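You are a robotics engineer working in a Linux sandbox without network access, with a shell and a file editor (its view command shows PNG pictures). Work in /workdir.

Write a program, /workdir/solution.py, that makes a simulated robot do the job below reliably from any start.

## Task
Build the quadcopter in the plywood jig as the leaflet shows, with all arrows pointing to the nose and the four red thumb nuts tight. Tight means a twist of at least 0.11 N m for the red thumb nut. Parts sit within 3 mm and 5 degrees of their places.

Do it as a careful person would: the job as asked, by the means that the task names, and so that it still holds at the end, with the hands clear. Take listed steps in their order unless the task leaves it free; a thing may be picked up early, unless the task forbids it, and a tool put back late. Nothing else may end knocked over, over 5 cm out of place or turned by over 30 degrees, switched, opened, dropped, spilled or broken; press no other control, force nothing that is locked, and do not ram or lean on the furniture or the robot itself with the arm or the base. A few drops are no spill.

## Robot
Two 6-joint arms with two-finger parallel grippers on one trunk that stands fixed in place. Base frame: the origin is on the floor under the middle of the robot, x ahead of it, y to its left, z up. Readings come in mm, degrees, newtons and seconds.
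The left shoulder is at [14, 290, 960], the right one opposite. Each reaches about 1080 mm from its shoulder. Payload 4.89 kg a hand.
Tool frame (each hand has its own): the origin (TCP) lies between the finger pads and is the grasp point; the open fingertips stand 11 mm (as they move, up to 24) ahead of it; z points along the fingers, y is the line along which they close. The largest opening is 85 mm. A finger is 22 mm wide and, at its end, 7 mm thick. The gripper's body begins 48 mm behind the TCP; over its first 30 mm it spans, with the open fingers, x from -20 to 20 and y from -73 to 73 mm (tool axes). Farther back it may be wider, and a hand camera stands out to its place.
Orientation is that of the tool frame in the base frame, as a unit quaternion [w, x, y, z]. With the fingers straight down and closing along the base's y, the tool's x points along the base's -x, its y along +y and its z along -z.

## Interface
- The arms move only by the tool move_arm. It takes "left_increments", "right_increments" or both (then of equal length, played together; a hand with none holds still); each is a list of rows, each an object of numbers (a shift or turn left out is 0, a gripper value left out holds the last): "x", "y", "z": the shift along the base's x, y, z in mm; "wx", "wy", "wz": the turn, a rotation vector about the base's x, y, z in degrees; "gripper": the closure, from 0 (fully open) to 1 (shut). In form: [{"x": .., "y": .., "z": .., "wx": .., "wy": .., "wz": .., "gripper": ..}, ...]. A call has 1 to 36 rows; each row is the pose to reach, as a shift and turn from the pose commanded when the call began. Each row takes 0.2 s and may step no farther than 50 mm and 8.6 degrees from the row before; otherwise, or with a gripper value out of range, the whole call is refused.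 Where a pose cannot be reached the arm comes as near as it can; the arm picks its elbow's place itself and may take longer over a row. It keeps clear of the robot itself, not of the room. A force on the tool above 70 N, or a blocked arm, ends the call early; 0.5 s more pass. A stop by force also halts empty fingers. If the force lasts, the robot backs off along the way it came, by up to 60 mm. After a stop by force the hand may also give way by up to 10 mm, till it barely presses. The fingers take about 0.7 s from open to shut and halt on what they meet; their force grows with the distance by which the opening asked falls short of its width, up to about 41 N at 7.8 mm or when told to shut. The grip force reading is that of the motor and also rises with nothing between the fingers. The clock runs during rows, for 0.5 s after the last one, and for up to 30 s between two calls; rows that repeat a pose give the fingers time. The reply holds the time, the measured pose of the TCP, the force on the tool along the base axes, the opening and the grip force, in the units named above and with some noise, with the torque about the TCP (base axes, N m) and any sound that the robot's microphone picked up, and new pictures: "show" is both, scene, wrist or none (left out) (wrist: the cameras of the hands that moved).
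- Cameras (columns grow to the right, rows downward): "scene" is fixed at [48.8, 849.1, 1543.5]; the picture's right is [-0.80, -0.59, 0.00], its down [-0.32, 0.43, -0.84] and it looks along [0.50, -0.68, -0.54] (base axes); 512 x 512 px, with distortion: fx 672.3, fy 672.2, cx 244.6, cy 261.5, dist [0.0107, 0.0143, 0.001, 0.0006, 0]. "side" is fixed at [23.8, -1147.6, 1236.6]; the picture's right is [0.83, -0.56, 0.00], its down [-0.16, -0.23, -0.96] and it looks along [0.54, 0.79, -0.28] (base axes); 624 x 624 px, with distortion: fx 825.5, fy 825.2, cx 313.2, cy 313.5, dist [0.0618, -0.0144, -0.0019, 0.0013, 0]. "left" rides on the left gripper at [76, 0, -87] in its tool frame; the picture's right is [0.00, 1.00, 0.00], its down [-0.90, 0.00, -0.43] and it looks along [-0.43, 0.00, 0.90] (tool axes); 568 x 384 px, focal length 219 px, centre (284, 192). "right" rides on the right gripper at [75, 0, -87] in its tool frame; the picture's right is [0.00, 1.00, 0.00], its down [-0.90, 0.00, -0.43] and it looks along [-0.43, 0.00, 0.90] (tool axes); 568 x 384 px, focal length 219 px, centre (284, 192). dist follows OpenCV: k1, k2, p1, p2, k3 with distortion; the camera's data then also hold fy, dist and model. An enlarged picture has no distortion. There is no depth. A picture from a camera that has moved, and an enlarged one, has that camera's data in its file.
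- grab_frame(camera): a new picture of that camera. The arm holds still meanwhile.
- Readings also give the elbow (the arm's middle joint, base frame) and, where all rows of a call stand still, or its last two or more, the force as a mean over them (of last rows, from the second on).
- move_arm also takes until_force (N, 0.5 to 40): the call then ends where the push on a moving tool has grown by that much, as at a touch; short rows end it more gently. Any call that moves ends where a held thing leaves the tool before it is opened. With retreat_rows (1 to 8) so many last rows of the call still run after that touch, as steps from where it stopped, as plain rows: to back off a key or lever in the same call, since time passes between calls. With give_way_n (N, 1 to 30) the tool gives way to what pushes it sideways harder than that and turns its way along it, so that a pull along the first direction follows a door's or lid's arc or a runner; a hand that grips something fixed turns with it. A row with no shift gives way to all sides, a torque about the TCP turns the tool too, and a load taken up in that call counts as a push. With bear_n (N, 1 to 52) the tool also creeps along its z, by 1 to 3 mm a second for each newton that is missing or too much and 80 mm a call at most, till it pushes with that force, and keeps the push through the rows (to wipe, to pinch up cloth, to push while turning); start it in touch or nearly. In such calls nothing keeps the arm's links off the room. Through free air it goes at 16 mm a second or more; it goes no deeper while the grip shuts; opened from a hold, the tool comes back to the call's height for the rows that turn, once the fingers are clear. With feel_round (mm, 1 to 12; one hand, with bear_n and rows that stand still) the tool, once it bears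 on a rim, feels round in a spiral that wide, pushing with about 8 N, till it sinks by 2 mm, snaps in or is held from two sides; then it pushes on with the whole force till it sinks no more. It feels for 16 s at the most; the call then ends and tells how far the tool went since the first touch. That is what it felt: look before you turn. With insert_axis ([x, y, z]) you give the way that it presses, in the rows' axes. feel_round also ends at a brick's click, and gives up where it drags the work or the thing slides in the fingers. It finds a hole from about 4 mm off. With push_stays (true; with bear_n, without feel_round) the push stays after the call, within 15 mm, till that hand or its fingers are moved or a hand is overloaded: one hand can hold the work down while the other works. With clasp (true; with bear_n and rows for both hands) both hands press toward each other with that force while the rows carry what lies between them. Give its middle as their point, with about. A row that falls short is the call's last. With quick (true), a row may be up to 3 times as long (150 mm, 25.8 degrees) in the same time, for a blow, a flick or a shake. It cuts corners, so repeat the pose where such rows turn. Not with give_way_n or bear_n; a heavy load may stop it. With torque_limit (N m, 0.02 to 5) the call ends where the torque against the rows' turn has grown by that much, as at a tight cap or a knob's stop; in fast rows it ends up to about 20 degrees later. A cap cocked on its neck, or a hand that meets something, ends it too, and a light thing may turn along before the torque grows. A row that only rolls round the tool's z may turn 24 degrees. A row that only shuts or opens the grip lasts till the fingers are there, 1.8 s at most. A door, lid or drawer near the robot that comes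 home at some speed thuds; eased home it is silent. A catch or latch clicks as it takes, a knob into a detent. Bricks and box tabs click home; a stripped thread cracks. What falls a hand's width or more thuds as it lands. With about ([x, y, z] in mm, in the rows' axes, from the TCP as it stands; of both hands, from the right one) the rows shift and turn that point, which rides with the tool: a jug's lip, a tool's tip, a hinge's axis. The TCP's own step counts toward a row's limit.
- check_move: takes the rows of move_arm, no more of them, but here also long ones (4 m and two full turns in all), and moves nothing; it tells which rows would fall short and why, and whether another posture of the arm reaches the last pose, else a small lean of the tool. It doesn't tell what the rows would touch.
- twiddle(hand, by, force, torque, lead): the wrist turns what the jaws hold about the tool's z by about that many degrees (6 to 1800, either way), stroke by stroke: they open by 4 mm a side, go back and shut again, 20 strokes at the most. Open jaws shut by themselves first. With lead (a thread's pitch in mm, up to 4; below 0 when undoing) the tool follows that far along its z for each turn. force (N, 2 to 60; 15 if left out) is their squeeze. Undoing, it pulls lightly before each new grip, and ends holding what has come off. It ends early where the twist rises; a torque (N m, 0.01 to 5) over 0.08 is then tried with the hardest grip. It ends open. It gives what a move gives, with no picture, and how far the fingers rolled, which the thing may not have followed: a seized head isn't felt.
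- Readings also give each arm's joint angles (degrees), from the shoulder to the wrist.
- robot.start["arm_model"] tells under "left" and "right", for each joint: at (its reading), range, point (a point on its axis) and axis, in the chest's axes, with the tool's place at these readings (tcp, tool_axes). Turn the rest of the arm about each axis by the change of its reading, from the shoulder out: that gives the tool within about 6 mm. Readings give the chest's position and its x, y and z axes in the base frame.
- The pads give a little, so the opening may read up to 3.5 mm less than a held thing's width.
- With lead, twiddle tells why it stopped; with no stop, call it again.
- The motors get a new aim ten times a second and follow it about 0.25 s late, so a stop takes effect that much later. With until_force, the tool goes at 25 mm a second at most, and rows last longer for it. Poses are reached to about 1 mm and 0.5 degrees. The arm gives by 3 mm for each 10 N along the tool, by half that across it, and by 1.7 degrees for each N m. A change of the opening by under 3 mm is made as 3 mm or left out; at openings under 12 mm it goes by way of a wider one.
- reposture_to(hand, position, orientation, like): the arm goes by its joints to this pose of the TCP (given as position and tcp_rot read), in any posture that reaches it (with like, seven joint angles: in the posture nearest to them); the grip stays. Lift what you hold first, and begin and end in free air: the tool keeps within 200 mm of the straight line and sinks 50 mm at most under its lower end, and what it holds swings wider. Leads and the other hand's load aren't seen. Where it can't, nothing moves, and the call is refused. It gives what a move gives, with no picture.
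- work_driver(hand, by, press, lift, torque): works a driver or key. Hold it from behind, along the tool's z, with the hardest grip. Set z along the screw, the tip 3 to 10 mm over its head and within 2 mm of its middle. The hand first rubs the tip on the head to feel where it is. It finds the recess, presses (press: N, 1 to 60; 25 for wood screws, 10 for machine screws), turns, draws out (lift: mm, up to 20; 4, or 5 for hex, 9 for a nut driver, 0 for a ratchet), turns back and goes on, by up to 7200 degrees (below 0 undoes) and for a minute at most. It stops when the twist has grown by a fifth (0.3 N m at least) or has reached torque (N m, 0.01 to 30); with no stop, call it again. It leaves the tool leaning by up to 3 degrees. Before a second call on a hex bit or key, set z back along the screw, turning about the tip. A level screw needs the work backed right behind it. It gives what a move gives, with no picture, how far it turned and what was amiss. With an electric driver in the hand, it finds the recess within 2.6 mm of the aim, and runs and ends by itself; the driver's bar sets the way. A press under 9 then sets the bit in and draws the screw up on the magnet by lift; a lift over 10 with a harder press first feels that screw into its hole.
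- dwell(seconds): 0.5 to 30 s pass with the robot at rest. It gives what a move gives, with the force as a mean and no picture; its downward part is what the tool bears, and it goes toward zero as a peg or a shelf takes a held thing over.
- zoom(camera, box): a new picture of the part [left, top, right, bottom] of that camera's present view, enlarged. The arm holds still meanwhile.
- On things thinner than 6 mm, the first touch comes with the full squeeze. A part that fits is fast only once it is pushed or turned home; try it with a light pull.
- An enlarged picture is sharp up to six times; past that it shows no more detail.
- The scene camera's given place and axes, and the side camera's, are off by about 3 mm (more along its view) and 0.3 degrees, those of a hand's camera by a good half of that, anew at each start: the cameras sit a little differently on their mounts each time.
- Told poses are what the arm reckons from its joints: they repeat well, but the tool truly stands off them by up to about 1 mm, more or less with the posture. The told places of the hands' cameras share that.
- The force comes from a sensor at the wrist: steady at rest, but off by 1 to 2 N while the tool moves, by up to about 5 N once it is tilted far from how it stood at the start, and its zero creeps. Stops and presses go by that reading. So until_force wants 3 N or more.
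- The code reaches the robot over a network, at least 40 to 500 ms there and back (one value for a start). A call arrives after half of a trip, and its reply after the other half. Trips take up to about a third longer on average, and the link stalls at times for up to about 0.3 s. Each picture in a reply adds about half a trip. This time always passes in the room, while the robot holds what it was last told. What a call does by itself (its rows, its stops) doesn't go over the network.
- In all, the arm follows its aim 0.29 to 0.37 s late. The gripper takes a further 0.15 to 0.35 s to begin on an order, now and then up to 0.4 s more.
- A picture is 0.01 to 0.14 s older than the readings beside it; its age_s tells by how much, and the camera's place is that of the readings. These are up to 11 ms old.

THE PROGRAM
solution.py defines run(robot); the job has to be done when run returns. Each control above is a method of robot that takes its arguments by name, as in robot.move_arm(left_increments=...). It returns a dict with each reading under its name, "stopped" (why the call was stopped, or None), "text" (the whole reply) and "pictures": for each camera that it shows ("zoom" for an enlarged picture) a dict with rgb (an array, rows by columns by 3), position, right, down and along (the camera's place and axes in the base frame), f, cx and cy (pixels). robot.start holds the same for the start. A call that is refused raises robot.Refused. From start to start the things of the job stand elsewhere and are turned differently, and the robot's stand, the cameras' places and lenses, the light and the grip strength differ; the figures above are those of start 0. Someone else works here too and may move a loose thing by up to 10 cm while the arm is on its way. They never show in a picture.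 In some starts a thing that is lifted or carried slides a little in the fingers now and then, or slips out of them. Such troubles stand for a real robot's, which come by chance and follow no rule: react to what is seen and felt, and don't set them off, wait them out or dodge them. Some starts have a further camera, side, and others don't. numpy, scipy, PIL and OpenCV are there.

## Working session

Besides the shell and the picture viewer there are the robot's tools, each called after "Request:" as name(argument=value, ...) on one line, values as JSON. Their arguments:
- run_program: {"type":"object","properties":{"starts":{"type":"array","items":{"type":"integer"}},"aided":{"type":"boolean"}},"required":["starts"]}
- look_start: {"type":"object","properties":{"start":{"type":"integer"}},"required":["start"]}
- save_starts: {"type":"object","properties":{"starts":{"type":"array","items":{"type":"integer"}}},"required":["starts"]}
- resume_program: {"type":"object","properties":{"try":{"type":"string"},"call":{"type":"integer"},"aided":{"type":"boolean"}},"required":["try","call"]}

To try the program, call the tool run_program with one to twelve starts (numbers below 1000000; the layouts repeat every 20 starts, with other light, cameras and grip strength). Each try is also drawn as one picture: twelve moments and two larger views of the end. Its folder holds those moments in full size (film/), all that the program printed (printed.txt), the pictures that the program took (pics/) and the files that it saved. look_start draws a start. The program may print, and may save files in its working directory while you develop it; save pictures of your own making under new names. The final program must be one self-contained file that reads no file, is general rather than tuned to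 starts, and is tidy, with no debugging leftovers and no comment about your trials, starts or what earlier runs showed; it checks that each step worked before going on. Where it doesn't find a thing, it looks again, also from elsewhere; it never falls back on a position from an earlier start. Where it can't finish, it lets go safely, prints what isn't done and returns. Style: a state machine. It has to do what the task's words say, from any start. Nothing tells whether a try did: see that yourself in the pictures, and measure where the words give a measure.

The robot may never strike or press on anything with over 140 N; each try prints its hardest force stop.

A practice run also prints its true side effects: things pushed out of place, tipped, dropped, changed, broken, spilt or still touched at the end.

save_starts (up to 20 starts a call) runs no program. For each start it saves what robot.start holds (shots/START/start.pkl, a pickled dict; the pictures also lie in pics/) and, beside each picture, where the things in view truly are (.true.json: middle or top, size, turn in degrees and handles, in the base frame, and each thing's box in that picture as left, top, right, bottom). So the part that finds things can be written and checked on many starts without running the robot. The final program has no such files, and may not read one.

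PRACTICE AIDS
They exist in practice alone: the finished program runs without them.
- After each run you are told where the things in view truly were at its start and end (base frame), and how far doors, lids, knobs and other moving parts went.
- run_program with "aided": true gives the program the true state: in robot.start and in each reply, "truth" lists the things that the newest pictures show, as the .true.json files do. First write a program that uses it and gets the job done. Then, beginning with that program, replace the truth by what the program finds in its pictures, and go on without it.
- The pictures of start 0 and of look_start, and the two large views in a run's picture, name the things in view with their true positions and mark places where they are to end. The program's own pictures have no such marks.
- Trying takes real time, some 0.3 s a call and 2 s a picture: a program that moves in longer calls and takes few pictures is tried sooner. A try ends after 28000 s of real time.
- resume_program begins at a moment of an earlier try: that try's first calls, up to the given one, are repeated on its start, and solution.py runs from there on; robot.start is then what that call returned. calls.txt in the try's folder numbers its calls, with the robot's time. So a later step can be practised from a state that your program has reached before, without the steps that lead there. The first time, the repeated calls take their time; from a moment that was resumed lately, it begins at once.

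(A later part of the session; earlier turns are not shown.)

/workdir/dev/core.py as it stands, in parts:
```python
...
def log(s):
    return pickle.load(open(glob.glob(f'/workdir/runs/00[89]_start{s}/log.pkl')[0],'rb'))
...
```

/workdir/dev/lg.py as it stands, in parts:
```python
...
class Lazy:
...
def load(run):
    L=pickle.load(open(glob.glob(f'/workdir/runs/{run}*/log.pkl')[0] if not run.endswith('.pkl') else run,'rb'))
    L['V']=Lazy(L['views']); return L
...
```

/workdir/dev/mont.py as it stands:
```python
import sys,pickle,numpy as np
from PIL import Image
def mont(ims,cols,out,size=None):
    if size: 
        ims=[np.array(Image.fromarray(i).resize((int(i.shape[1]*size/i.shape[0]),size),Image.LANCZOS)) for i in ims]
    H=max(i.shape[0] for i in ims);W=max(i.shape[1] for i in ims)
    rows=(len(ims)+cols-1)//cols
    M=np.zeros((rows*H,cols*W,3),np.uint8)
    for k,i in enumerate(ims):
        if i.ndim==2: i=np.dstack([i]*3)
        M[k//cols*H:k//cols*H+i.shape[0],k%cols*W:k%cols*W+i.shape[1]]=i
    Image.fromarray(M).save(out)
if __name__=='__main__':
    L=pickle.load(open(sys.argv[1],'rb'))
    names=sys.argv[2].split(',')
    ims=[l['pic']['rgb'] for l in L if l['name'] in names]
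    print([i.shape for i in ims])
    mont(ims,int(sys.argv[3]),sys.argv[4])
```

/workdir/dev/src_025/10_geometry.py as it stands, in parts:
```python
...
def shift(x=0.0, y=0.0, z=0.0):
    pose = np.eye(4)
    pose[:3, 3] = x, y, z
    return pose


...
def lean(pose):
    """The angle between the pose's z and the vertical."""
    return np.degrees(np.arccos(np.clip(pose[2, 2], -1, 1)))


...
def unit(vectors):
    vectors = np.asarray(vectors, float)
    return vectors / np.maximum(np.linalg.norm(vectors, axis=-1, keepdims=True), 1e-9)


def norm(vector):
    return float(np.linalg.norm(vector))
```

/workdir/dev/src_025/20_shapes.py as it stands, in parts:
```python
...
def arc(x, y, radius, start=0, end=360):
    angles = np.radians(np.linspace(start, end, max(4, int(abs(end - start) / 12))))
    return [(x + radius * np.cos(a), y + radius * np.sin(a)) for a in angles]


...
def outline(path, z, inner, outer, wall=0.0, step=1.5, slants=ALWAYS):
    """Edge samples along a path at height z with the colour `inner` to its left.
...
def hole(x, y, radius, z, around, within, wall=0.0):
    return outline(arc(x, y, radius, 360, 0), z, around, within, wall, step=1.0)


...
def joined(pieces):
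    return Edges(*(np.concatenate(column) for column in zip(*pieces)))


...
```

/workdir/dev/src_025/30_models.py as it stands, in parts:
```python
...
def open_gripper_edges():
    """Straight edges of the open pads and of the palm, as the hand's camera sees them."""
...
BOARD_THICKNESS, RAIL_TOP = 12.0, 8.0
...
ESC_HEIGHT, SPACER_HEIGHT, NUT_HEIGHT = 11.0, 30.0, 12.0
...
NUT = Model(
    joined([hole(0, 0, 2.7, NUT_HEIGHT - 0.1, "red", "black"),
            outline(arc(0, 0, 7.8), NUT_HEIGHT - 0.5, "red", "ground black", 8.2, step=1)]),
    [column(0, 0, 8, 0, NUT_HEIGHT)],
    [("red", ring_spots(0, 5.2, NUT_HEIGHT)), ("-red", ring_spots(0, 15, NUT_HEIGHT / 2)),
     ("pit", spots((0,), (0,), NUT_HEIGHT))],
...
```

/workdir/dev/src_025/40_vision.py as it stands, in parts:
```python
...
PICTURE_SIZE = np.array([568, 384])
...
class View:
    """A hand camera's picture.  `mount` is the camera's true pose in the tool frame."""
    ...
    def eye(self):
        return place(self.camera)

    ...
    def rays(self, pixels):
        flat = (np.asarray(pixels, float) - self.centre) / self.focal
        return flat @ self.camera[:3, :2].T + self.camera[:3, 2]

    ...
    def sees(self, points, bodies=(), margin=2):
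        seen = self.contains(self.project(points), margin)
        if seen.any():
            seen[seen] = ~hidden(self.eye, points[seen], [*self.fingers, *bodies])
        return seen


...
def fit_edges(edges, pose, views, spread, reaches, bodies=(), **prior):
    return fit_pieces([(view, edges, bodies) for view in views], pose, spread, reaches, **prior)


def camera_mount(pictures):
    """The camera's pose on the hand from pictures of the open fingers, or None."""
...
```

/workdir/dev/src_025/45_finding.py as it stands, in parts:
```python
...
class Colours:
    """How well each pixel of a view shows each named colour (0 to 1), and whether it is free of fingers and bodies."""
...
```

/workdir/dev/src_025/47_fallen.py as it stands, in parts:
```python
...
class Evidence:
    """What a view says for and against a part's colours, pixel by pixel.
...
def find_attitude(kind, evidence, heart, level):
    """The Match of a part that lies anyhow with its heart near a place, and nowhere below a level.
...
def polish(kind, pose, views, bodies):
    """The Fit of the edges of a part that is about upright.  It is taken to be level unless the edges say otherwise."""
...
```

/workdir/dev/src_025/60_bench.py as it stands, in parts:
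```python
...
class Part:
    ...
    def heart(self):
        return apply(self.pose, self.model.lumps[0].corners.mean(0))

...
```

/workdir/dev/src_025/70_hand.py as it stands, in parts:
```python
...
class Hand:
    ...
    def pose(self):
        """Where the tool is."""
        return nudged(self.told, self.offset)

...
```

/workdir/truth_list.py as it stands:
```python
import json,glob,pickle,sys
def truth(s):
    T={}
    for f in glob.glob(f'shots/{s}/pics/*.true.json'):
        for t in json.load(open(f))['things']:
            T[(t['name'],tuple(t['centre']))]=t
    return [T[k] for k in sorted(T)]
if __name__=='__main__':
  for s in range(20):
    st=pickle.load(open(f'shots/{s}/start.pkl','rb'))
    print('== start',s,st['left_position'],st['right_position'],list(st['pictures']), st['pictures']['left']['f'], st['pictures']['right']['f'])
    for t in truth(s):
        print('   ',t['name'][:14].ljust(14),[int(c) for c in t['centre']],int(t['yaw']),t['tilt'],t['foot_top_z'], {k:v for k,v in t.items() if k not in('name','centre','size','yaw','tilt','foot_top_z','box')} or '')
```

```bash
cd /workdir && ls runs | wc -l && ls runs/*/log.pkl | wc -l && cat dev/lg.py | head -60 && cat dev/core.py | head -30; grep -c "identify" runs/*/debug.txt | grep -v ":0" | wc -l; grep -l "strays thumb nut" runs/*/debug.txt; df -h . | tail -1
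```

```text
124
94
from core import *
class Lazy:
    def __init__(s,ds): s.ds=ds
    def __len__(s): return len(s.ds)
    def __getitem__(s,i):
        d=s.ds[i]; v=View.__new__(View); v.__dict__.update(d); v.rgb=cv2.imdecode(d['jpg'],1); v.smooth=cv2.GaussianBlur(v.rgb.astype(np.float32),(0,0),.8); v.n=i; return v
def load(run):
    L=pickle.load(open(glob.glob(f'/workdir/runs/{run}*/log.pkl')[0] if not run.endswith('.pkl') else run,'rb'))
    L['V']=Lazy(L['views']); return L
def show(L,n,pose=None):
    f=L['fits'][n]; ims={}
    for i,e,b in f['pieces']: ims[i]=draw(L['V'][i],Edges(*e) if len(e)==5 else Edges(*e,np.tile(ALWAYS,(len(e[0]),1))),f['pose'] if pose is None else pose,b,ims.get(i))
    for i in ims: cv2.putText(ims[i],f'f{n} v{i}',(3,14),0,.5,(255,255,0),1)
    return list(ims.values())
if __name__=='__main__':
    L=load(sys.argv[1]); ims=[]
    for a in sys.argv[2:]:
        if a[0]=='v':
            im=(255*(L['V'][int(a[1:])].rgb/255.)**.75).astype(np.uint8); cv2.putText(im,a,(3,14),0,.5,(255,255,0),1); ims.append(im)
        else: ims+=show(L,int(a))
    mont(ims,min(3,len(ims)),'/workdir/v/a.png')
import glob,pickle,sys,time
sys.path.insert(0,'/workdir/dev'); sys.path.insert(0,'/workdir')
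for _f in sorted(glob.glob('/workdir/src/*.py')): exec(compile(open(_f).read(),_f,'exec'))
np.set_printoptions(precision=2, suppress=True, linewidth=170)
from mont import mont
from truth_list import truth
def log(s):
    return pickle.load(open(glob.glob(f'/workdir/runs/00[89]_start{s}/log.pkl')[0],'rb'))
def mount_from(c): 
    m=turn(*c[3:])@CAMERA; m[:3,3]=place(CAMERA)+c[:3]; return m
def draw(view,edges,pose,bodies=(),im=None,reach=0.4,k=1):
    im=cv2.resize((255*(view.rgb/255.)**0.75).astype(np.uint8),None,fx=k,fy=k,interpolation=cv2.INTER_CUBIC) if im is None else im
    l,_,n,w=match_edges(view,edges,pose,reach,bodies)
    if len(l):
        P=apply(pose,l); e=abs(((P-view.eye)*n).sum(1))
        for p,ok in zip((view.project(P)+.5)*k-.5,(w>.2)&(e<.25)):
            cv2.circle(im,(int(p[0]*16),int(p[1]*16)),14,(0,255,0) if ok else (255,0,255),-1,cv2.LINE_AA,4)
    return im
JIGS={0:(785,-20,180),1:(785,130,180),2:(785,130,180),3:(785,130,180),4:(785,-20,180),5:(785,30,180),6:(715,176,135),7:(835,130,180),8:(785,-20,180),9:(785,80,180),10:(785,80,180),11:(785,130,180),12:(835,-20,180),13:(785,80,180),14:(785,80,180),15:(712,179,135),16:(785,30,180),17:(785,30,180),18:(785,80,180),19:(835,80,180)}
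MT=pickle.load(open('/workdir/dev/mounts.pkl','rb'))
NAME={'stud plate':'stud plate','orange motor arm':'orange arm','blue motor arm':'blue arm','speed controller':'speed controller','flight controller':'flight controller','video transmitter':'video transmitter','camera pod':'camera pod','frame spacer':'spacer','battery deck':'battery deck','red thumb nut':'thumb nut'}
CENTRE={'stud plate':(0,0,24.5),'orange arm':(90.8,0,14.6),'blue arm':(90.8,0,14.6),'speed controller':(-5.3,0,5.3),'flight controller':(0,0,4.5),'video transmitter':(-17.5,0,15.6),'camera pod':(5.5,0,12.3),'spacer':(0,0,15),'battery deck':(0,0,2.5),'thumb nut':(0,0,6)}
def true_pose(t):
    k=NAME[t['name']]
    return k,level_pose(*t['centre'],t['yaw']-(0 if 'arm' in k else 90))@shift(*(-np.array(CENTRE[k])))
def survey(s): return [View(l['pic'],MT[s,l['hand']],85) for l in log(s) if l['name']=='survey']
28
runs/021_start21/debug.txt
runs/021_start22/debug.txt
runs/021_start24/debug.txt
runs/021_start25/debug.txt
runs/021_start29/debug.txt
runs/021_start33/debug.txt
runs/022_start56/debug.txt
runs/023_start1004/debug.txt
runs/023_start1013/debug.txt
runs/023_start1015/debug.txt
runs/023_start1018/debug.txt
runs/023_start46/debug.txt
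runs/024_start1021/debug.txt
runs/024_start1025/debug.txt
runs/024_start1030/debug.txt
runs/024_start1032/debug.txt
runs/024_start1036/debug.txt
runs/024_start71/debug.txt
/dev/vda        252G   12G   70G  15% /
```

```bash
cd /workdir && cat dev/exp_drop.py; cat dev/exp_torque.py; cat dev/sum.sh; nproc
```

```text
#TEMP injected drops.  _DROP: kind -> chance; _SKIP: don't recover, only record
import random as _rnd
_INJ = dict(row=None, rng=None, done=set(), n=0)
_DROPCFG = globals().get('_DROPCFG') or dict(chance={}, default=1.0, skip=True)
_lift0 = Builder.lift
def _lift(self):
    if _INJ['rng'] is None: _INJ['rng'] = _rnd.Random((_CUR['start'] or 0) * 7 + 1)
    r = _INJ['rng']; _INJ['row'] = None; key = len(self.bench.fitted)
    if key not in _INJ['done'] and self.seat and r.random() < _DROPCFG['chance'].get(self.part.kind, _DROPCFG['default']):
        far = norm(difference(self.plan.goal, self.plan.start)[:2])
        _INJ['row'] = r.randint(2, 8 + int(far / 17)); 
    _INJ['done'].add(key)
    return _lift0(self)
Builder.lift = _lift
_play0 = Hand.play
def _play(self, poses, opening=None, **o):
    k = _INJ['row']
    if k is None or not self.held_width: return _play0(self, poses, opening, **o)
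    if o: _INJ['row'] = None; return _play0(self, poses, opening, **o)
    if k >= len(poses): _INJ['row'] -= len(poses); return _play0(self, poses, opening, **o)
    _INJ['row'] = None; poses = (list(poses) + [poses[-1]] * 3)[:k + 3]
    rows = [dict(zip(("x", "y", "z", "wx", "wy", "wz"), difference(p, self.aim).round(3).tolist())) for p in poses[:36]]
    rows[min(k, len(rows) - 1)]['gripper'] = float(np.clip(1 - (self.held_width + 7) / 85, 0, 1))
    rep = self.note(self.robot.move_arm(**{f"{self.side}_increments": rows})); self.lose_track()
    _p('INJECT', _CUR['b'].part.kind, 'hand', place(self.pose)); _INJ['n'] += 1; _INJ['just'] = True
    raise Dropped
Hand.play = _play
def _landed(self, tag):
    names = {'stud plate': 'stud plate', 'orange arm': 'orange motor arm', 'blue arm': 'blue motor arm', 'spacer': 'frame spacer', 'thumb nut': 'red thumb nut'}
    T = _CUR['rep'].get('truth', []); old = _INJ.get('known', {})
    for t in T:
        if t['name'] == names.get(self.part.kind, self.part.kind): _p('   ', tag, t['name'], t['centre'], 'jig', self.bench.local(t['centre']).round(), 'yaw', t['yaw'], 'tilt', t['tilt'], t['foot_top_z'], 'dist', round(norm((np.array(t['centre']) - self.part.middle)[:2])))
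_recover0 = Builder.recover
def _recover(self):
    nxt = _recover0(self)
    if not _DROPCFG['skip'] or 'arm' in self.part.kind or 'plate' in self.part.kind or not self.seat: return nxt
    x, y, _ = np.clip(self.bench.local(self.part.middle), [-230, -330, 0], [140, 370, 0])
    self.robot.dwell(seconds=2)
    views = self.scan(self.hand.side, x, y, 320); _p('    SCAN', [v.n for v in views]); _landed(self, 'LANDED')
    names = {'spacer': 'frame spacer', 'thumb nut': 'red thumb nut'}; kn = [p.middle for p in self.bench.loose if p is not self.part]
    T = [t for t in _CUR['rep'].get('truth', []) if t['name'] == names.get(self.part.kind, self.part.kind) and all(norm(np.array(t['centre']) - q) > 8 for q in kn + _INJ.setdefault('gone', []))]
    if T:
        t = min(T, key=lambda t: norm((np.array(t['centre']) - self.part.middle)[:2])); c = np.array(t['centre']); _INJ['gone'].append(c)
        _p('    DROPPED', self.part.kind, c, 'jig', self.bench.local(c).round(), 'yaw', t['yaw'], 'tilt', t['tilt'], t['foot_top_z'], 'dist', round(norm((c - self.part.middle)[:2])))
        if self.bench.on_bench(c) and c[2] > 700:
            for hgt, dyaw in ((200, 0), (150, 40)):
                tool = self.raised(overlook(self.hand.side, c, heading(self.bench.jig) + 180 + dyaw, hgt))
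                if strain(self.hand.side, tool) < 4 and not crowding(tool, hand_solid(85, 85), self.bench.obstacles()):
                    self.travel(tool); v = self.hand.look(np.array([c]), margin=75 if 'deck' in t['name'] else 45); _p('    CLOSE', v.n)
    else: _p('    DROPPED', self.part.kind, 'not in view')
    self.bench.loose.remove(self.part); self.bench.fitted.append(self.seat); self.tries.clear()
    return self.choose
Builder.recover = _recover

#TEMP torque experiment on the last nut
_tighten = Builder.tighten
def _t2(self):
    nxt = _tighten(self)
    if len(self.bench.fitted) < 17 or not self.part.tight: return nxt
    h = self.hand; R = self.robot; K = h.side + '_increments'
    def rep(r, tag): h.note(r); _p('EXP', tag, round(heading(h.told), 1), 'F', r[h.side + '_force'], 'T', r[h.side + '_ft_torque'], r[h.side + '_width'], r[h.side + '_joint angles'][-1])
    t = shift(z=1) @ self.goal() @ self.plan.grasp.pose
    h.move(tool_pose(h.side, place(t), t[:3, 2], 0), pace=5)
    rep(R.dwell(seconds=1), 'open'); rep(R.move_arm(**{K: [{'gripper': 1}] * 6}), 'shut'); rep(R.dwell(seconds=1), 'shut')
    if int(self.bench.jig[1, 3] + 500) // 50 % 2:
        for lim in (.05, .08, .11, .14, .17, .2, .25, .3):
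            rep(R.move_arm(**{K: [{'wz': .5 * k} for k in range(1, 21)]}, torque_limit=lim), f'undo {lim}')
            rep(R.dwell(seconds=1), '  rest'); rep(R.move_arm(**{K: [{'gripper': .7}] * 4}), '  open'); rep(R.move_arm(**{K: [{'gripper': 1}] * 5}), '  shut')
    else:
        rep(R.move_arm(**{K: [{'gripper': .7}] * 4}), '  open')
        for tq in (.12, .17, .22, .3, .4, .6): rep(R.twiddle(hand=h.side, by=360, force=20, torque=tq, lead=.7), f'twiddle {tq}')
    h.lose_track()
    return nxt
Builder.tighten = _t2
#!/bin/bash
# what was unusual in the runs of a batch
for d in /workdir/runs/$1*; do echo "--- $(basename $d)"; python3 - $d <<'P'
import sys,re
try: L=open(sys.argv[1]+'/debug.txt').read().split('\n')
except Exception: L=[]
kind=''; n=0; out=[]; mv=[]
for l in L:
    t=l[:10].replace(' ','/',0)
    if '] ==' in l: kind=l.split('== ')[1].split(' to')[0]; spot='spot' in l; out+=[f'{t} relay {re.sub(r" +"," ",l[13:260])}'] if spot or 'lean' in l else []
    elif 'MOVED' in l: mv.append(kind.split()[-1]+re.sub(r'\s+',' ',l.split('MOVED')[1]).replace('[ ','['))
    elif 'SHORT' in l:
        z=float(l.split('[')[2].split(']')[0].split()[2])
        if z>(6 if 'nut' in l else 2.2) or z<(3.3 if 'nut' in l else -1.5): out.append(f'{t} short {kind} {z}')
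    elif re.search(r'\] (recover|INJECT|SKIPPING|TIME|search_|put_back|back_off|give_up|REFUSED|NOKEY|END|Traceback)|strays|identify|attitude|Error|bear_n|out of reach|heard|sound',l): out.append(f'{t} ({kind}) '+re.sub(r'\s+',' ',l[10:])[:230])
    elif 'stock' in l and 'missing {} weak []' not in l: out.append(re.sub(r'\s+',' ',l)[:200])
print('\n'.join(out)); 
if mv: print('  slides:',' '.join(mv))
P
done
2
```

```bash
cd /workdir && cat > dev/t83.py <<'E'
from lg import *
import json,os,re
def pack(v): return dict(jpg=cv2.imencode('.png',v.rgb)[1],camera=v.camera,tool=v.tool,focal=v.focal,centre=v.centre,fingers=v.fingers)
out=[]
for f in sorted(glob.glob('/workdir/runs/02[1-4]_start*/log.pkl')):
    if 'identify' not in open(os.path.dirname(f)+'/debug.txt').read(): continue
    L=load(f)
    for s in L.get('strays',[]):
        if s['radius']!=50 or len(s['views'])<1: continue
        vs=[L['V'][i] for i in s['views']]
        T=[t for n,ts in L['truth'] if s['call']-6<=n<=s['call'] for t in ts if t['name']=='red thumb nut']
        seen=[]
        for t in T[::-1]:
            c=np.array(t['centre'])
            if any(norm(c-q)<5 for q in seen) or c[2]>790: continue
            seen.append(c)
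            if sum(v.sees(c[None],margin=25)[0] for v in vs)>=min(2,len(vs)) and norm((c-s['point'])[:2])<40:
                out.append(dict(tag=f"{f.split('/')[-2]}:{s['call']}",views=[pack(v) for v in vs],point=c,tilt=t['tilt'],level=s['state']['jig'][2,3]-BOARD_THICKNESS,jig=s['state']['jig'],asked=s['kind']))
                print(out[-1]['tag'],s['kind'],len(vs),c,t['tilt'],[round(lean(p)) for _,p in s['found']])
def pic(f):
    j=json.load(open(f)); j['rgb']=cv2.imread(f[:-5]+'.png')[...,::-1].copy(); return j
for run,items in {119:[((411,413,415),0),((446,448,450),0),((481,483,485),0),((429,431,433),90)],101:[((409,411,413),0),((463,465,467),0)],108:[((366,368,370),180)],117:[((323,325,327),0),((359,361,363),0)]}.items():
    d=glob.glob(f'/workdir/runs/02[56]_start{run}')[0]
    calls=[l.split() for l in open(d+'/calls.txt') if l.strip()]
    Z=dict(zip([int(c[0]) for c in calls if c[3]=='zoom'],sorted(glob.glob(d+'/pics/*_zoom.json'))))
    mounts={'left':camera_mount([pic(Z[3]),pic(Z[4])]),'right':camera_mount([pic(Z[21]),pic(Z[22])])}
    for cs,tilt in items:
        if not all(c in Z for c in cs): print('skip',run,cs); continue
        best=None
        for side,m in mounts.items():
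            vs=[View(pic(Z[c]),m,85) for c in cs]
            A=np.zeros((3,3)); b=np.zeros(3)
            for v in vs:
                red=(Colours(v)['red']>0.5).astype(np.uint8); n,lab,st,cen=cv2.connectedComponentsWithStats(red)
                k=1+np.argmin([norm(c-PICTURE_SIZE/2)+1e4*(a<200) for c,a in zip(cen[1:],st[1:,4])])
                r=unit(v.rays(cen[k])); P=np.eye(3)-np.outer(r,r); A+=P; b+=P@v.eye
            p=np.linalg.solve(A,b)
            e=sum(fit_edges(open_gripper_edges(),vs[0].tool,[vs[0]],(.01,)*6,(.3,)).support for _ in [0])
            res=fit_edges(NUT.edges,shift(*p-[0,0,7.5]),vs,(2,2,2,.1,.1,1),(3,2,1.5,1,.6,.4)).support
            if best is None or res>best[0]: best=res,side,vs,p
        res,side,vs,p=best
        out.append(dict(tag=f'{run}:{cs[0]}',views=[pack(v) for v in vs],point=p,tilt=tilt,level=740.,jig=None,asked='thumb nut')); print(out[-1]['tag'],side,p,tilt,round(res,2))
pickle.dump(out,open('/workdir/dev/nutends.pkl','wb'))
E
cd dev && time python t83.py
```

```text
021_start21:1022 spacer 3 [605. -16. 746.] 0 []
021_start21:1069 spacer 3 [605. -16. 746.] 0 [89]
021_start22:445 thumb nut 3 [623. 142. 746.] 0 [3]
021_start29:167 orange arm 3 [633. 177. 746.] 0 []
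021_start29:633 orange arm 3 [633. 177. 746.] 0 [88]
021_start29:1240 thumb nut 3 [779.  44. 758.] 180 [68]
021_start29:1246 thumb nut 3 [779.  44. 758.] 180 [78]
021_start29:1256 thumb nut 3 [779.  44. 758.] 180 [81]
021_start29:1262 thumb nut 3 [779.  44. 758.] 180 [71, 167]
021_start29:1277 thumb nut 3 [779.  44. 758.] 180 [80]
021_start29:1287 thumb nut 3 [779.  44. 758.] 180 [66]
021_start29:1293 thumb nut 3 [779.  44. 758.] 180 [84]
021_start29:1303 thumb nut 3 [779.  44. 758.] 180 [74]
021_start29:1309 thumb nut 3 [779.  44. 758.] 180 [73]
021_start33:1035 spacer 3 [ 698. -355.  746.] 0 [85]
021_start33:1220 thumb nut 3 [766.  11. 758.] 0 [3, 70]
021_start33:1332 thumb nut 3 [724.  -8. 758.] 0 [112]
023_start1013:429 thumb nut 3 [648. -74. 746.] 0 [5]
023_start1018:251 speed controller 3 [649. -87. 746.] 0 [2]
023_start1018:513 thumb nut 3 [809. -85. 746.] 180 [176]
023_start1018:533 thumb nut 3 [801. 167. 760.] 90 [89]
023_start1018:553 thumb nut 3 [768. -10. 758.] 0 [2]
023_start1018:597 thumb nut 3 [649. -87. 746.] 0 [3]
023_start46:394 thumb nut 3 [487.  20. 746.] 0 [174]
023_start46:413 thumb nut 3 [670. 100. 760.] 90 [95]
023_start46:432 thumb nut 3 [788. 232. 760.] 90 [93]
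023_start46:451 thumb nut 3 [644. 120. 758.] 0 [8]
024_start1021:478 thumb nut 3 [792.  75. 758.] 0 [8, 86]
024_start1025:958 thumb nut 3 [ 688. -252.  746.] 0 [2, 91]
024_start1025:1029 thumb nut 3 [717. -16. 758.] 0 [9]
024_start1025:1053 thumb nut 3 [717. -16. 758.] 0 [15, 101]
024_start1030:782 thumb nut 3 [ 661. -256.  746.] 0 [72, 89]
024_start1030:788 thumb nut 3 [ 661. -256.  746.] 0 [84, 83]
024_start1030:855 thumb nut 3 [ 661. -256.  746.] 0 [87, 147]
024_start1032:677 thumb nut 3 [789. -44. 771.] 93 [86, 41, 155]
024_start1032:778 thumb nut 2 [1132. -269.  746.] 0 [88, 76, 115]
024_start1032:846 thumb nut 3 [784. -51. 760.] 90 [58, 119, 16]
024_start1032:926 thumb nut 3 [784. -51. 760.] 90 [11, 94, 108]
024_start1036:439 thumb nut 3 [ 645. -156.  746.] 0 [4, 88]
024_start71:401 thumb nut 3 [ 739. -109.  746.] 0 [1]
119:411 right [ 749.68 -127.93  746.8 ] 0 0.92
119:446 right [729.93 109.45 761.05] 0 0.96
119:481 left [730.76 109.61 760.33] 0 0.95
119:429 left [856.77 169.02 761.15] 90 0.49
101:409 left [640.6    3.11 748.2 ] 0 0.92
101:463 right [771.   220.05 758.29] 0 0.9
108:366 right [ 664.38 -281.11  744.08] 180 0.62
117:323 left [ 665.91 -292.05  786.26] 0 0.07
117:359 left [677.47  58.4  760.5 ] 0 0.93
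real	0m26.897s
user	0m18.103s
sys	0m2.604s
```

```bash
cd /workdir/dev && cat > t84.py <<'E'
from lg import *
D=pickle.load(open('nutends.pkl','rb'))
HOLE=hole(0,0,2.7,NUT_HEIGHT-.1,'red','black')
DOWN=joined([hole(0,0,2.7,NUT_HEIGHT-.1,'red','black'),outline(arc(0,0,7.8),NUT_HEIGHT-3-.3,'red','ground black',8.2,step=1)])
ims=[]
for d in D:
    vs=[Lazy(d['views'])[i] for i in range(len(d['views']))]
    if d['tag']=='117:323':
        continue
    ev=[Evidence('thumb nut',Colours(v),[]) for v in vs]
    m=find_attitude('thumb nut',ev,d['point'],d['level']); p=Part('thumb nut',m.pose)
    up=shift(*p.heart-[0,0,7.5])
    f=polish('thumb nut',up,vs,[])
    h=fit_edges(HOLE,f.pose,vs,(.01,)*6,(.6,.4)).support
    g=fit_edges(DOWN,shift(*p.heart-[0,0,4.5]),vs,(2,2,2,.1,.1,4),(3,2,1.5,1,.6,.4))
    print(f"{d['tag']:20s} true {d['tilt']:3d} found lean {lean(m.pose):4.0f} sc {m.score:.2f} dz {p.heart[2]-d['point'][2]:5.1f} | up {f.support:.2f} n {f.count} lean {lean(f.pose):2.0f} hole {h:.2f} z {f.pose[2,3]+6-d['point'][2]:5.1f} | down {g.support:.2f} z {g.pose[2,3]+6-d['point'][2]:5.1f}")
E
time python t84.py
```

```text
021_start21:1022     true   0 found lean  174 sc 0.85 dz  -0.3 | up 0.90 n 198 lean  0 hole 0.63 z  -1.5 | down 0.76 z   1.2
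021_start21:1069     true   0 found lean  175 sc 0.84 dz  -1.0 | up 0.78 n 198 lean  0 hole 0.59 z  -1.9 | down 0.62 z   1.0
021_start22:445      true   0 found lean    5 sc 0.89 dz   1.5 | up 0.79 n 198 lean  0 hole 0.73 z   0.3 | down 0.63 z   3.1
021_start29:167      true   0 found lean    5 sc 0.82 dz   1.8 | up 0.80 n 198 lean  0 hole 0.67 z   0.1 | down 0.68 z   2.9
021_start29:633      true   0 found lean   17 sc 0.81 dz   2.5 | up 0.75 n 198 lean  5 hole 0.39 z   0.5 | down 0.66 z   3.1
021_start29:1240     true 180 found lean   66 sc 0.18 dz  -1.7 | up 0.36 n 198 lean  0 hole 0.06 z  -4.3 | down 0.41 z  -1.4
021_start29:1246     true 180 found lean   73 sc 0.18 dz  -2.0 | up 0.34 n 198 lean  0 hole 0.02 z  -4.3 | down 0.41 z  -1.5
021_start29:1256     true 180 found lean   85 sc 0.15 dz   0.2 | up 0.36 n 198 lean  0 hole 0.14 z  -2.5 | down 0.38 z   0.4
021_start29:1262     true 180 found lean  115 sc 0.23 dz  -5.6 | up 0.12 n 43 lean  0 hole 0.00 z  -7.0 | down 0.12 z  -4.1
021_start29:1277     true 180 found lean   87 sc 0.19 dz   2.4 | up 0.35 n 198 lean  0 hole 0.06 z  -1.8 | down 0.41 z   1.1
021_start29:1287     true 180 found lean   68 sc 0.18 dz  -1.2 | up 0.36 n 198 lean  0 hole 0.04 z  -4.0 | down 0.43 z  -1.2
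021_start29:1293     true 180 found lean   76 sc 0.22 dz  -1.9 | up 0.43 n 198 lean  0 hole 0.12 z  -4.1 | down 0.54 z  -1.3
021_start29:1303     true 180 found lean  117 sc 0.16 dz  -0.7 | up 0.41 n 198 lean  0 hole 0.02 z  -2.6 | down 0.50 z   0.2
021_start29:1309     true 180 found lean  120 sc 0.13 dz  -0.1 | up 0.37 n 198 lean  0 hole 0.12 z  -3.0 | down 0.41 z  -0.1
021_start33:1035     true   0 found lean    7 sc 0.86 dz   1.4 | up 0.97 n 146 lean  0 hole 0.85 z  -1.1 | down 0.81 z   1.7
021_start33:1220     true   0 found lean  169 sc 0.58 dz   0.3 | up 0.79 n 198 lean  0 hole 0.63 z  -0.6 | down 0.65 z   2.2
021_start33:1332     true   0 found lean  109 sc 0.79 dz   1.1 | up 0.81 n 198 lean  0 hole 0.86 z  -0.8 | down 0.62 z   1.9
023_start1013:429    true   0 found lean    1 sc 0.89 dz   0.9 | up 0.94 n 198 lean  0 hole 0.80 z  -0.5 | down 0.77 z   2.3
023_start1018:251    true   0 found lean    6 sc 0.88 dz   2.0 | up 0.93 n 198 lean  0 hole 0.73 z   0.2 | down 0.78 z   3.0
023_start1018:513    true 180 found lean  179 sc 0.88 dz  -2.6 | up 0.79 n 198 lean  0 hole 0.20 z  -4.2 | down 0.96 z  -1.3
023_start1018:533    true  90 found lean   88 sc 0.87 dz  -0.6 | up 0.50 n 198 lean  0 hole 0.27 z  -2.2 | down 0.50 z   0.7
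023_start1018:553    true   0 found lean    6 sc 0.81 dz   1.5 | up 0.92 n 198 lean  0 hole 0.71 z   0.0 | down 0.77 z   2.8
023_start1018:597    true   0 found lean    2 sc 0.89 dz   1.2 | up 0.91 n 198 lean  0 hole 0.71 z  -0.2 | down 0.76 z   2.5
023_start46:394      true   0 found lean    1 sc 0.89 dz   1.5 | up 0.93 n 198 lean  0 hole 0.76 z  -0.2 | down 0.77 z   2.6
023_start46:413      true  90 found lean   95 sc 0.81 dz  -0.1 | up 0.52 n 198 lean  0 hole 0.45 z  -1.3 | down 0.49 z   1.6
023_start46:432      true  90 found lean   93 sc 0.83 dz  -0.1 | up 0.54 n 198 lean  0 hole 0.29 z  -1.5 | down 0.51 z   1.3
023_start46:451      true   0 found lean    5 sc 0.80 dz   1.5 | up 0.94 n 198 lean  0 hole 0.82 z  -0.1 | down 0.76 z   2.7
024_start1021:478    true   0 found lean    9 sc 0.80 dz   1.7 | up 0.93 n 198 lean  0 hole 0.84 z  -0.1 | down 0.75 z   2.7
024_start1025:958    true   0 found lean    2 sc 0.87 dz   1.1 | up 0.81 n 198 lean  0 hole 0.69 z  -0.5 | down 0.65 z   2.3
024_start1025:1029   true   0 found lean  108 sc 0.68 dz   1.5 | up 0.77 n 198 lean  0 hole 0.75 z  -0.7 | down 0.61 z   2.1
024_start1025:1053   true   0 found lean   19 sc 0.66 dz   1.4 | up 0.72 n 198 lean  0 hole 0.67 z  -0.8 | down 0.57 z   2.0
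024_start1030:782    true   0 found lean    1 sc 0.88 dz   0.4 | up 0.90 n 198 lean  0 hole 0.67 z  -1.0 | down 0.74 z   1.7
024_start1030:788    true   0 found lean    4 sc 0.87 dz   0.9 | up 0.92 n 198 lean  0 hole 0.69 z  -0.6 | down 0.75 z   2.2
024_start1030:855    true   0 found lean    2 sc 0.88 dz   0.6 | up 0.87 n 198 lean  0 hole 0.63 z  -0.9 | down 0.72 z   1.9
024_start1032:677    true  93 found lean   99 sc 0.68 dz  -0.9 | up 0.43 n 198 lean  0 hole 0.29 z  -2.1 | down 0.43 z   0.5
024_start1032:778    true   0 found lean    9 sc 0.92 dz   0.4 | up 0.74 n 132 lean  0 hole 0.41 z  -1.0 | down 0.66 z   1.8
024_start1032:846    true  90 found lean   86 sc 0.35 dz   1.0 | up 0.39 n 198 lean  0 hole 0.20 z  -2.9 | down 0.38 z   0.2
024_start1032:926    true  90 found lean   88 sc 0.38 dz   0.2 | up 0.40 n 198 lean  0 hole 0.27 z  -3.1 | down 0.40 z  -0.0
024_start1036:439    true   0 found lean    3 sc 0.88 dz   0.7 | up 0.93 n 198 lean  0 hole 0.78 z  -0.8 | down 0.77 z   2.0
024_start71:401      true   0 found lean    1 sc 0.88 dz   0.3 | up 0.94 n 198 lean  0 hole 0.76 z  -1.2 | down 0.77 z   1.6
119:411              true   0 found lean    2 sc 0.88 dz  -0.1 | up 0.92 n 198 lean  0 hole 0.75 z  -1.7 | down 0.75 z   1.0
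119:446              true   0 found lean    4 sc 0.83 dz  -0.5 | up 0.96 n 198 lean  0 hole 0.86 z  -2.0 | down 0.77 z   0.7
119:481              true   0 found lean    6 sc 0.83 dz  -0.4 | up 0.96 n 198 lean  0 hole 0.82 z  -1.9 | down 0.77 z   0.9
119:429              true  90 found lean   92 sc 0.86 dz  -0.4 | up 0.50 n 198 lean  0 hole 0.31 z  -1.8 | down 0.48 z   1.0
101:409              true   0 found lean    4 sc 0.90 dz  -0.2 | up 0.92 n 198 lean  0 hole 0.71 z  -2.0 | down 0.77 z   0.8
101:463              true   0 found lean    3 sc 0.81 dz  -0.1 | up 0.90 n 198 lean  0 hole 0.71 z  -1.4 | down 0.75 z   1.4
108:366              true 180 found lean  176 sc 0.86 dz   0.0 | up 0.62 n 198 lean  0 hole 0.18 z  -1.5 | down 0.73 z   1.3
117:359              true   0 found lean    9 sc 0.82 dz  -0.4 | up 0.93 n 198 lean  0 hole 0.76 z  -2.1 | down 0.75 z   0.7
real	0m45.718s
user	1m14.923s
sys	0m1.581s
```

```bash
cd /workdir && sed -n 1100,1262p solution.py; grep -n "NUT_HEIGHT" src/*.py | head; tail -22 src/47_fallen.py
```

```text
    total = 0.0
    for obstacle, distance in zip(obstacles, distances(centres, solid.blocks)):
        gap = obstacle.gap(pose, solid) if distance < obstacle.radius + AMPLE_GAP else AMPLE_GAP
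        if gap < TOUCHING:
            return np.inf
        total += 6 * (1 - gap / AMPLE_GAP) ** 3
    return total


# ---------------------------------------------------------------- choosing a hand and a grasp

SIDES = ("left", "right")
CARRY_HEIGHT = 75.0  # over the board, for the lowest point of the hand and its load
TWIDDLE_ROLL = 75.0  # leaves the wrist room for a stroke either way

# The fingers close across the part's x, turned by `yaw`, at `x` along it, with the camera
# toward its -x.  tips: how high over the part's underside the fingertips may end, best first.
# deeper: how much lower they go where the ground lets them.
Grip = namedtuple("Grip", "yaw x width tips cost deeper")


def grips(yaws, width, tips, x=0.0, cost=0.0, deeper=0.0):
    return [Grip(yaw, x, width, tips, cost, deeper) for yaw in yaws]


ARM_GRIPS = [Grip(yaw, way * x, 14.2, (0, 2), turned + outward, 3)
             for yaw, way, turned in ((0, 1, 0), (180, -1, 5)) for x, outward in ((81, 0), (111, 2.5))]
GRIPS = {
    "stud plate": grips(range(0, 360, 90), 68, (16,), x=32) + grips(range(0, 360, 90), 68, (16,), x=-32, cost=3),
    "orange arm": ARM_GRIPS, "blue arm": ARM_GRIPS,
    "speed controller": grips((0, 180), 42, (2.5,)),
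    "flight controller": grips(range(0, 360, 90), 39, (2,)),
    "video transmitter": grips((0, 180), 32, (4.5,)),
    "camera pod": grips((0, 180), 35, (9, 15)),
    "spacer": grips([0], 12, (9, 16, 21)),
    "battery deck": grips([0], 46, (1.5,), deeper=6),
    "thumb nut": grips([0], 15.5, (4.5,))}
TILTS = (0, 10, -10, 20, -20, 30, -30, 40, -40, 47, -47)

OPENINGS = ((14, 0), (7, 1.5))  # how much wider than the part the fingers come down, and the cost of that

# A part that no grip suits is pinched from any side, at a point and along one of its axes, to be set down anew.
Pinch = namedtuple("Pinch", "point axis width deeper", defaults=[2.0])
ARM_PINCHES = [Pinch((150, 0, 20), "x", 32),
               *(Pinch((x, 0, 3.5), *way) for x in (81, 111) for way in (("y", 14.2), ("z", 8)))]
PINCHES = {
    "stud plate": [Pinch((x, 0, 1), "y", width) for x, width in ((0, 46), (-60, 46), (63, 36))],
    "orange arm": ARM_PINCHES, "blue arm": ARM_PINCHES,
    "speed controller": [Pinch((x, 0, 5), "y", 42) for x in (-10, 0, 10)] + [Pinch((-5, 0, 5), "x", 52)],
    "flight controller": [Pinch((0, 0, z), axis, 39) for axis in "xy" for z in (2, 4.5)],
    "video transmitter": [Pinch((0, 0, z), "y", 32) for z in (6, 9)] + [Pinch((3, 0, 6), "z", 13)]
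                         + [Pinch((0, y, z), "x", 28) for y in (-13, 13) for z in (6, 9)],
    "camera pod": [Pinch((0, 0, 14), "y", 35), Pinch((5.5, 0, 12), "x", 33), Pinch((0, 0, 12), "z", 24.5)],
    "spacer": [Pinch((0, 0, z), "y", 12) for z in (15, 21, 26)] + [Pinch((0, 0, 15), "z", 30)],
    "battery deck": [Pinch((x, 0, 1), "y", 46) for x in (-60, 0, 60)],
    "thumb nut": [Pinch((0, 0, z), "y", 15.5) for z in (4, 7.5, 11)] + [Pinch((0, 0, 6), "z", 12)]}
# Where on the pad a pinch may lie: across it, and back from its tip.
PAD_POINTS = [(0, 9), (0, 4), (4, 6), (-4, 6), (7.3, 3.6), (-7.3, 3.6), (9, 2), (-9, 2)]
# In a tight place the fingers may come down off the part's middle or askew, and draw it into line as they shut.
ENTRIES = [(*opening, 0, 0) for opening in OPENINGS] + [(22, 5, *way) for way in ((8, 0), (-8, 0), (0, 18), (0, -18))]

# start, goal: the part's poses, in the variants of its symmetry that suit the grasp.
Plan = namedtuple("Plan", "cost side grasp start goal")


class Grasp:
    """A way to hold a part.  pose: the tool's in the part's frame.  opening: that of the fingers on their way down."""

    def __init__(self, cost, grip, pose, opening, tilt):
        self.cost, self.grip, self.pose, self.opening, self.tilt = cost, grip, pose, opening, tilt
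        self.width, self.is_pinch = grip.width, isinstance(grip, Pinch)

    def clears(self, itself):
        return itself.gap(self.pose, hand_solid(self.opening, self.opening)) > 2


@functools.cache
def grasps(kind):
    """All ways to hold a part for fitting it."""
    itself, found = Obstacle(np.eye(4), part_solid(kind)), []
    for grip, tilt, (slack, tightness) in itertools.product(GRIPS[kind], TILTS, OPENINGS):
        for rank, tips in enumerate(grip.tips):
            dip = FINGER_WIDTH / 2 * abs(np.sin(np.radians(tilt)))
            lowest_corner = np.array([6 * np.clip(tilt / 30, -1, 1), 0, -dip])
            pose = (turn(z=grip.yaw) @ shift(*([grip.x, 0, tips] - lowest_corner)) @ turn(y=tilt)
                    @ FINGERS_DOWN @ shift(z=-fingertip_lead(grip.width)))
            cost = grip.cost + 1.5 * rank + tightness + 2 * bool(tilt) + 0.6 * (tilt / 10) ** 2
            found.append(Grasp(cost, grip, pose, grip.width + slack, tilt))
    return tuple(grasp for grasp in found if grasp.clears(itself))


@functools.cache
def pinches(kind):
    """All ways to hold a part for setting it down."""
    itself, found = Obstacle(np.eye(4), part_solid(kind)), []
    onto_axis = {"x": turn(z=90), "y": np.eye(4), "z": turn(x=90)}
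    for pinch, flip, tilt, (across, back), (slack, tightness, aside, skew) in itertools.product(
            PINCHES[kind], (0, 180), range(-165, 181, 15), PAD_POINTS, ENTRIES):
        if MODELS[kind].round and (flip or skew or pinch.axis == "z" and tilt):
            continue
        pose = (shift(*pinch.point) @ onto_axis[pinch.axis] @ turn(z=flip + skew) @ turn(y=tilt)
                @ FINGERS_DOWN @ shift(across, aside, back - fingertip_lead(pinch.width)))
        found.append(Grasp(tightness + 0.2 * (abs(across) + 9 - back), pinch, pose, pinch.width + slack, tilt))
    return tuple(grasp for grasp in found if grasp.clears(itself))


def variants(kind, pose):
    """The poses in which a part looks and fits the same."""
    turns = range(0, 360, 15) if MODELS[kind].round else (0, 180) if kind == "battery deck" else (0,)
    return [pose @ turn(z=angle) for angle in turns]


def efforts(kind, side, sites, choices, full_roll=FULL_ROLL):
    """For each grasp and each of a part's poses, the cost of having the hand there and over it."""
    tools = sites @ np.array([grasp.pose for grasp in choices])[:, None]
    lifted = tools.copy()
    lifted[..., 2, 3] += [BOARD_LEVEL + CARRY_HEIGHT + 7 - apply(site, part_solid(kind).corners)[:, 2].min()
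                          for site in sites]
    slope, down = np.abs(tools[..., 2, 1]), -tools[..., 2, 2]
    costs, fair = np.full(slope.shape, np.inf), (slope < 0.5) & (down > 0.42)
    costs[fair] = np.maximum(strain(side, tools[fair], full_roll), strain(side, lifted[fair]))
    return costs + 8 * slope + 10 * (1 - down) ** 2


def best_site(sites, costs, grasp, obstacles, bound=np.inf):
    """The cheapest (cost, pose) among the sites of a part held by a grasp, with the room for the hand counted in."""
    best = (np.inf, None)
    for k in np.argsort(costs):
        if costs[k] >= min(bound, best[0] - 0.3):
            break
        cost = costs[k] + crowding(sites[k] @ grasp.pose, hand_solid(grasp.width, grasp.opening), obstacles)
        if cost < best[0]:
            best = (cost, sites[k])
    return best


class Transfers:
    """The ways to carry a part away from a pose with one hand.  prejudice(side, grasp) is a further cost."""

    def __init__(self, kind, start, obstacles, prejudice=lambda side, grasp: 0):
        self.kind, self.obstacles, self.prejudice = kind, obstacles, prejudice
        ends = (start, start @ END_FOR_END) if kind == "spacer" else (start,)
        starts = np.array([pose for end in ends for pose in variants(kind, end)])
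        self.efforts = functools.cache(lambda side, choices: efforts(kind, side, starts, choices))
        self.pick = functools.cache(
            lambda side, choices, k: best_site(starts, self.efforts(side, choices)[k], choices[k], obstacles))

    def best(self, choices, goals, full_roll=FULL_ROLL):
        """The best Plan with one of these grasps to one of the goal poses, or None."""
        goals = np.array([variant for pose in goals for variant in variants(self.kind, pose)])
        puts = {side: efforts(self.kind, side, goals, choices, full_roll) for side in SIDES}
        hopes = [(choices[k].cost + self.prejudice(side, choices[k]), least, side, k) for side in SIDES
                 for k, least in enumerate(self.efforts(side, choices).min(1) + puts[side].min(1)) if least < np.inf]
        best = Plan(60.0, None, None, None, None)
        for cost, least, side, k in sorted(hopes, key=lambda hope: hope[0] + hope[1]):
            if cost + least >= best.cost:
                break
            pick_cost, pick = self.pick(side, choices, k)
            put_cost, put = best_site(goals, puts[side][k], choices[k], self.obstacles, best.cost - cost - pick_cost)
            if cost + pick_cost + put_cost < best.cost:
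                best = Plan(cost + pick_cost + put_cost, side, choices[k], pick, put)
        return best if best.side else None

src/30_models.py:54:ESC_HEIGHT, SPACER_HEIGHT, NUT_HEIGHT = 11.0, 30.0, 12.0
src/30_models.py:199:    joined([hole(0, 0, 2.7, NUT_HEIGHT - 0.1, "red", "black"),
src/30_models.py:200:            outline(arc(0, 0, 7.8), NUT_HEIGHT - 0.5, "red", "ground black", 8.2, step=1)]),
src/30_models.py:201:    [column(0, 0, 8, 0, NUT_HEIGHT)],
src/30_models.py:202:    [("red", ring_spots(0, 5.2, NUT_HEIGHT)), ("-red", ring_spots(0, 15, NUT_HEIGHT / 2)),
src/30_models.py:203:     ("pit", spots((0,), (0,), NUT_HEIGHT))],
src/30_models.py:204:    [rod("red", (0, 0, 3), (0, 0, NUT_HEIGHT), 7.9), rod("red", (0, 0, 0), (0, 0, 3), 5),
src/30_models.py:205:     rod("pit", (0, 0, -0.1), (0, 0, NUT_HEIGHT + 0.1), 2.6)], round=True)
    pose = shift(*hearts[0])
    pose[:3, :3] = rotations[0]
    pose = pose @ shift(*-skin.heart)
    if kind == "spacer" and lean(pose) > 90:
        pose = pose @ END_FOR_END
    if MODELS[kind].round:  # with its y level
        pose = pose @ turn(z=np.degrees(np.arctan2(pose[2, 1], pose[2, 0])))
    return Match(attitude_score(kind, evidence, pose), pose)


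def polish(kind, pose, views, bodies):
    """The Fit of the edges of a part that is about upright.  It is taken to be level unless the edges say otherwise."""
    top = MODELS[kind].lumps[0].corners
    pivot = shift(*top.mean(0)[:2], top[:, 2].max())
    edges, start = moved(MODELS[kind].edges, inverse(pivot)), pose @ pivot
    fits = []
    for guess, freedom in ((level_pose(*place(start), heading(start)), 0.1), (start, 5)):
        for variant in (np.eye(4), inverse(pivot) @ turn(z=180) @ pivot)[:1 + (kind in NEARLY_SYMMETRIC)]:
            spread = 2, 2, 2, freedom, freedom, 4
            fit = fit_edges(edges, guess @ variant, views, spread, (3, 2, 1.5, 1, 0.6, 0.4), bodies)
            fits.append((fit.support - 0.012 * freedom, fit._replace(pose=fit.pose @ inverse(pivot))))
    return max(fits, key=lambda pair: pair[0])[1]
```

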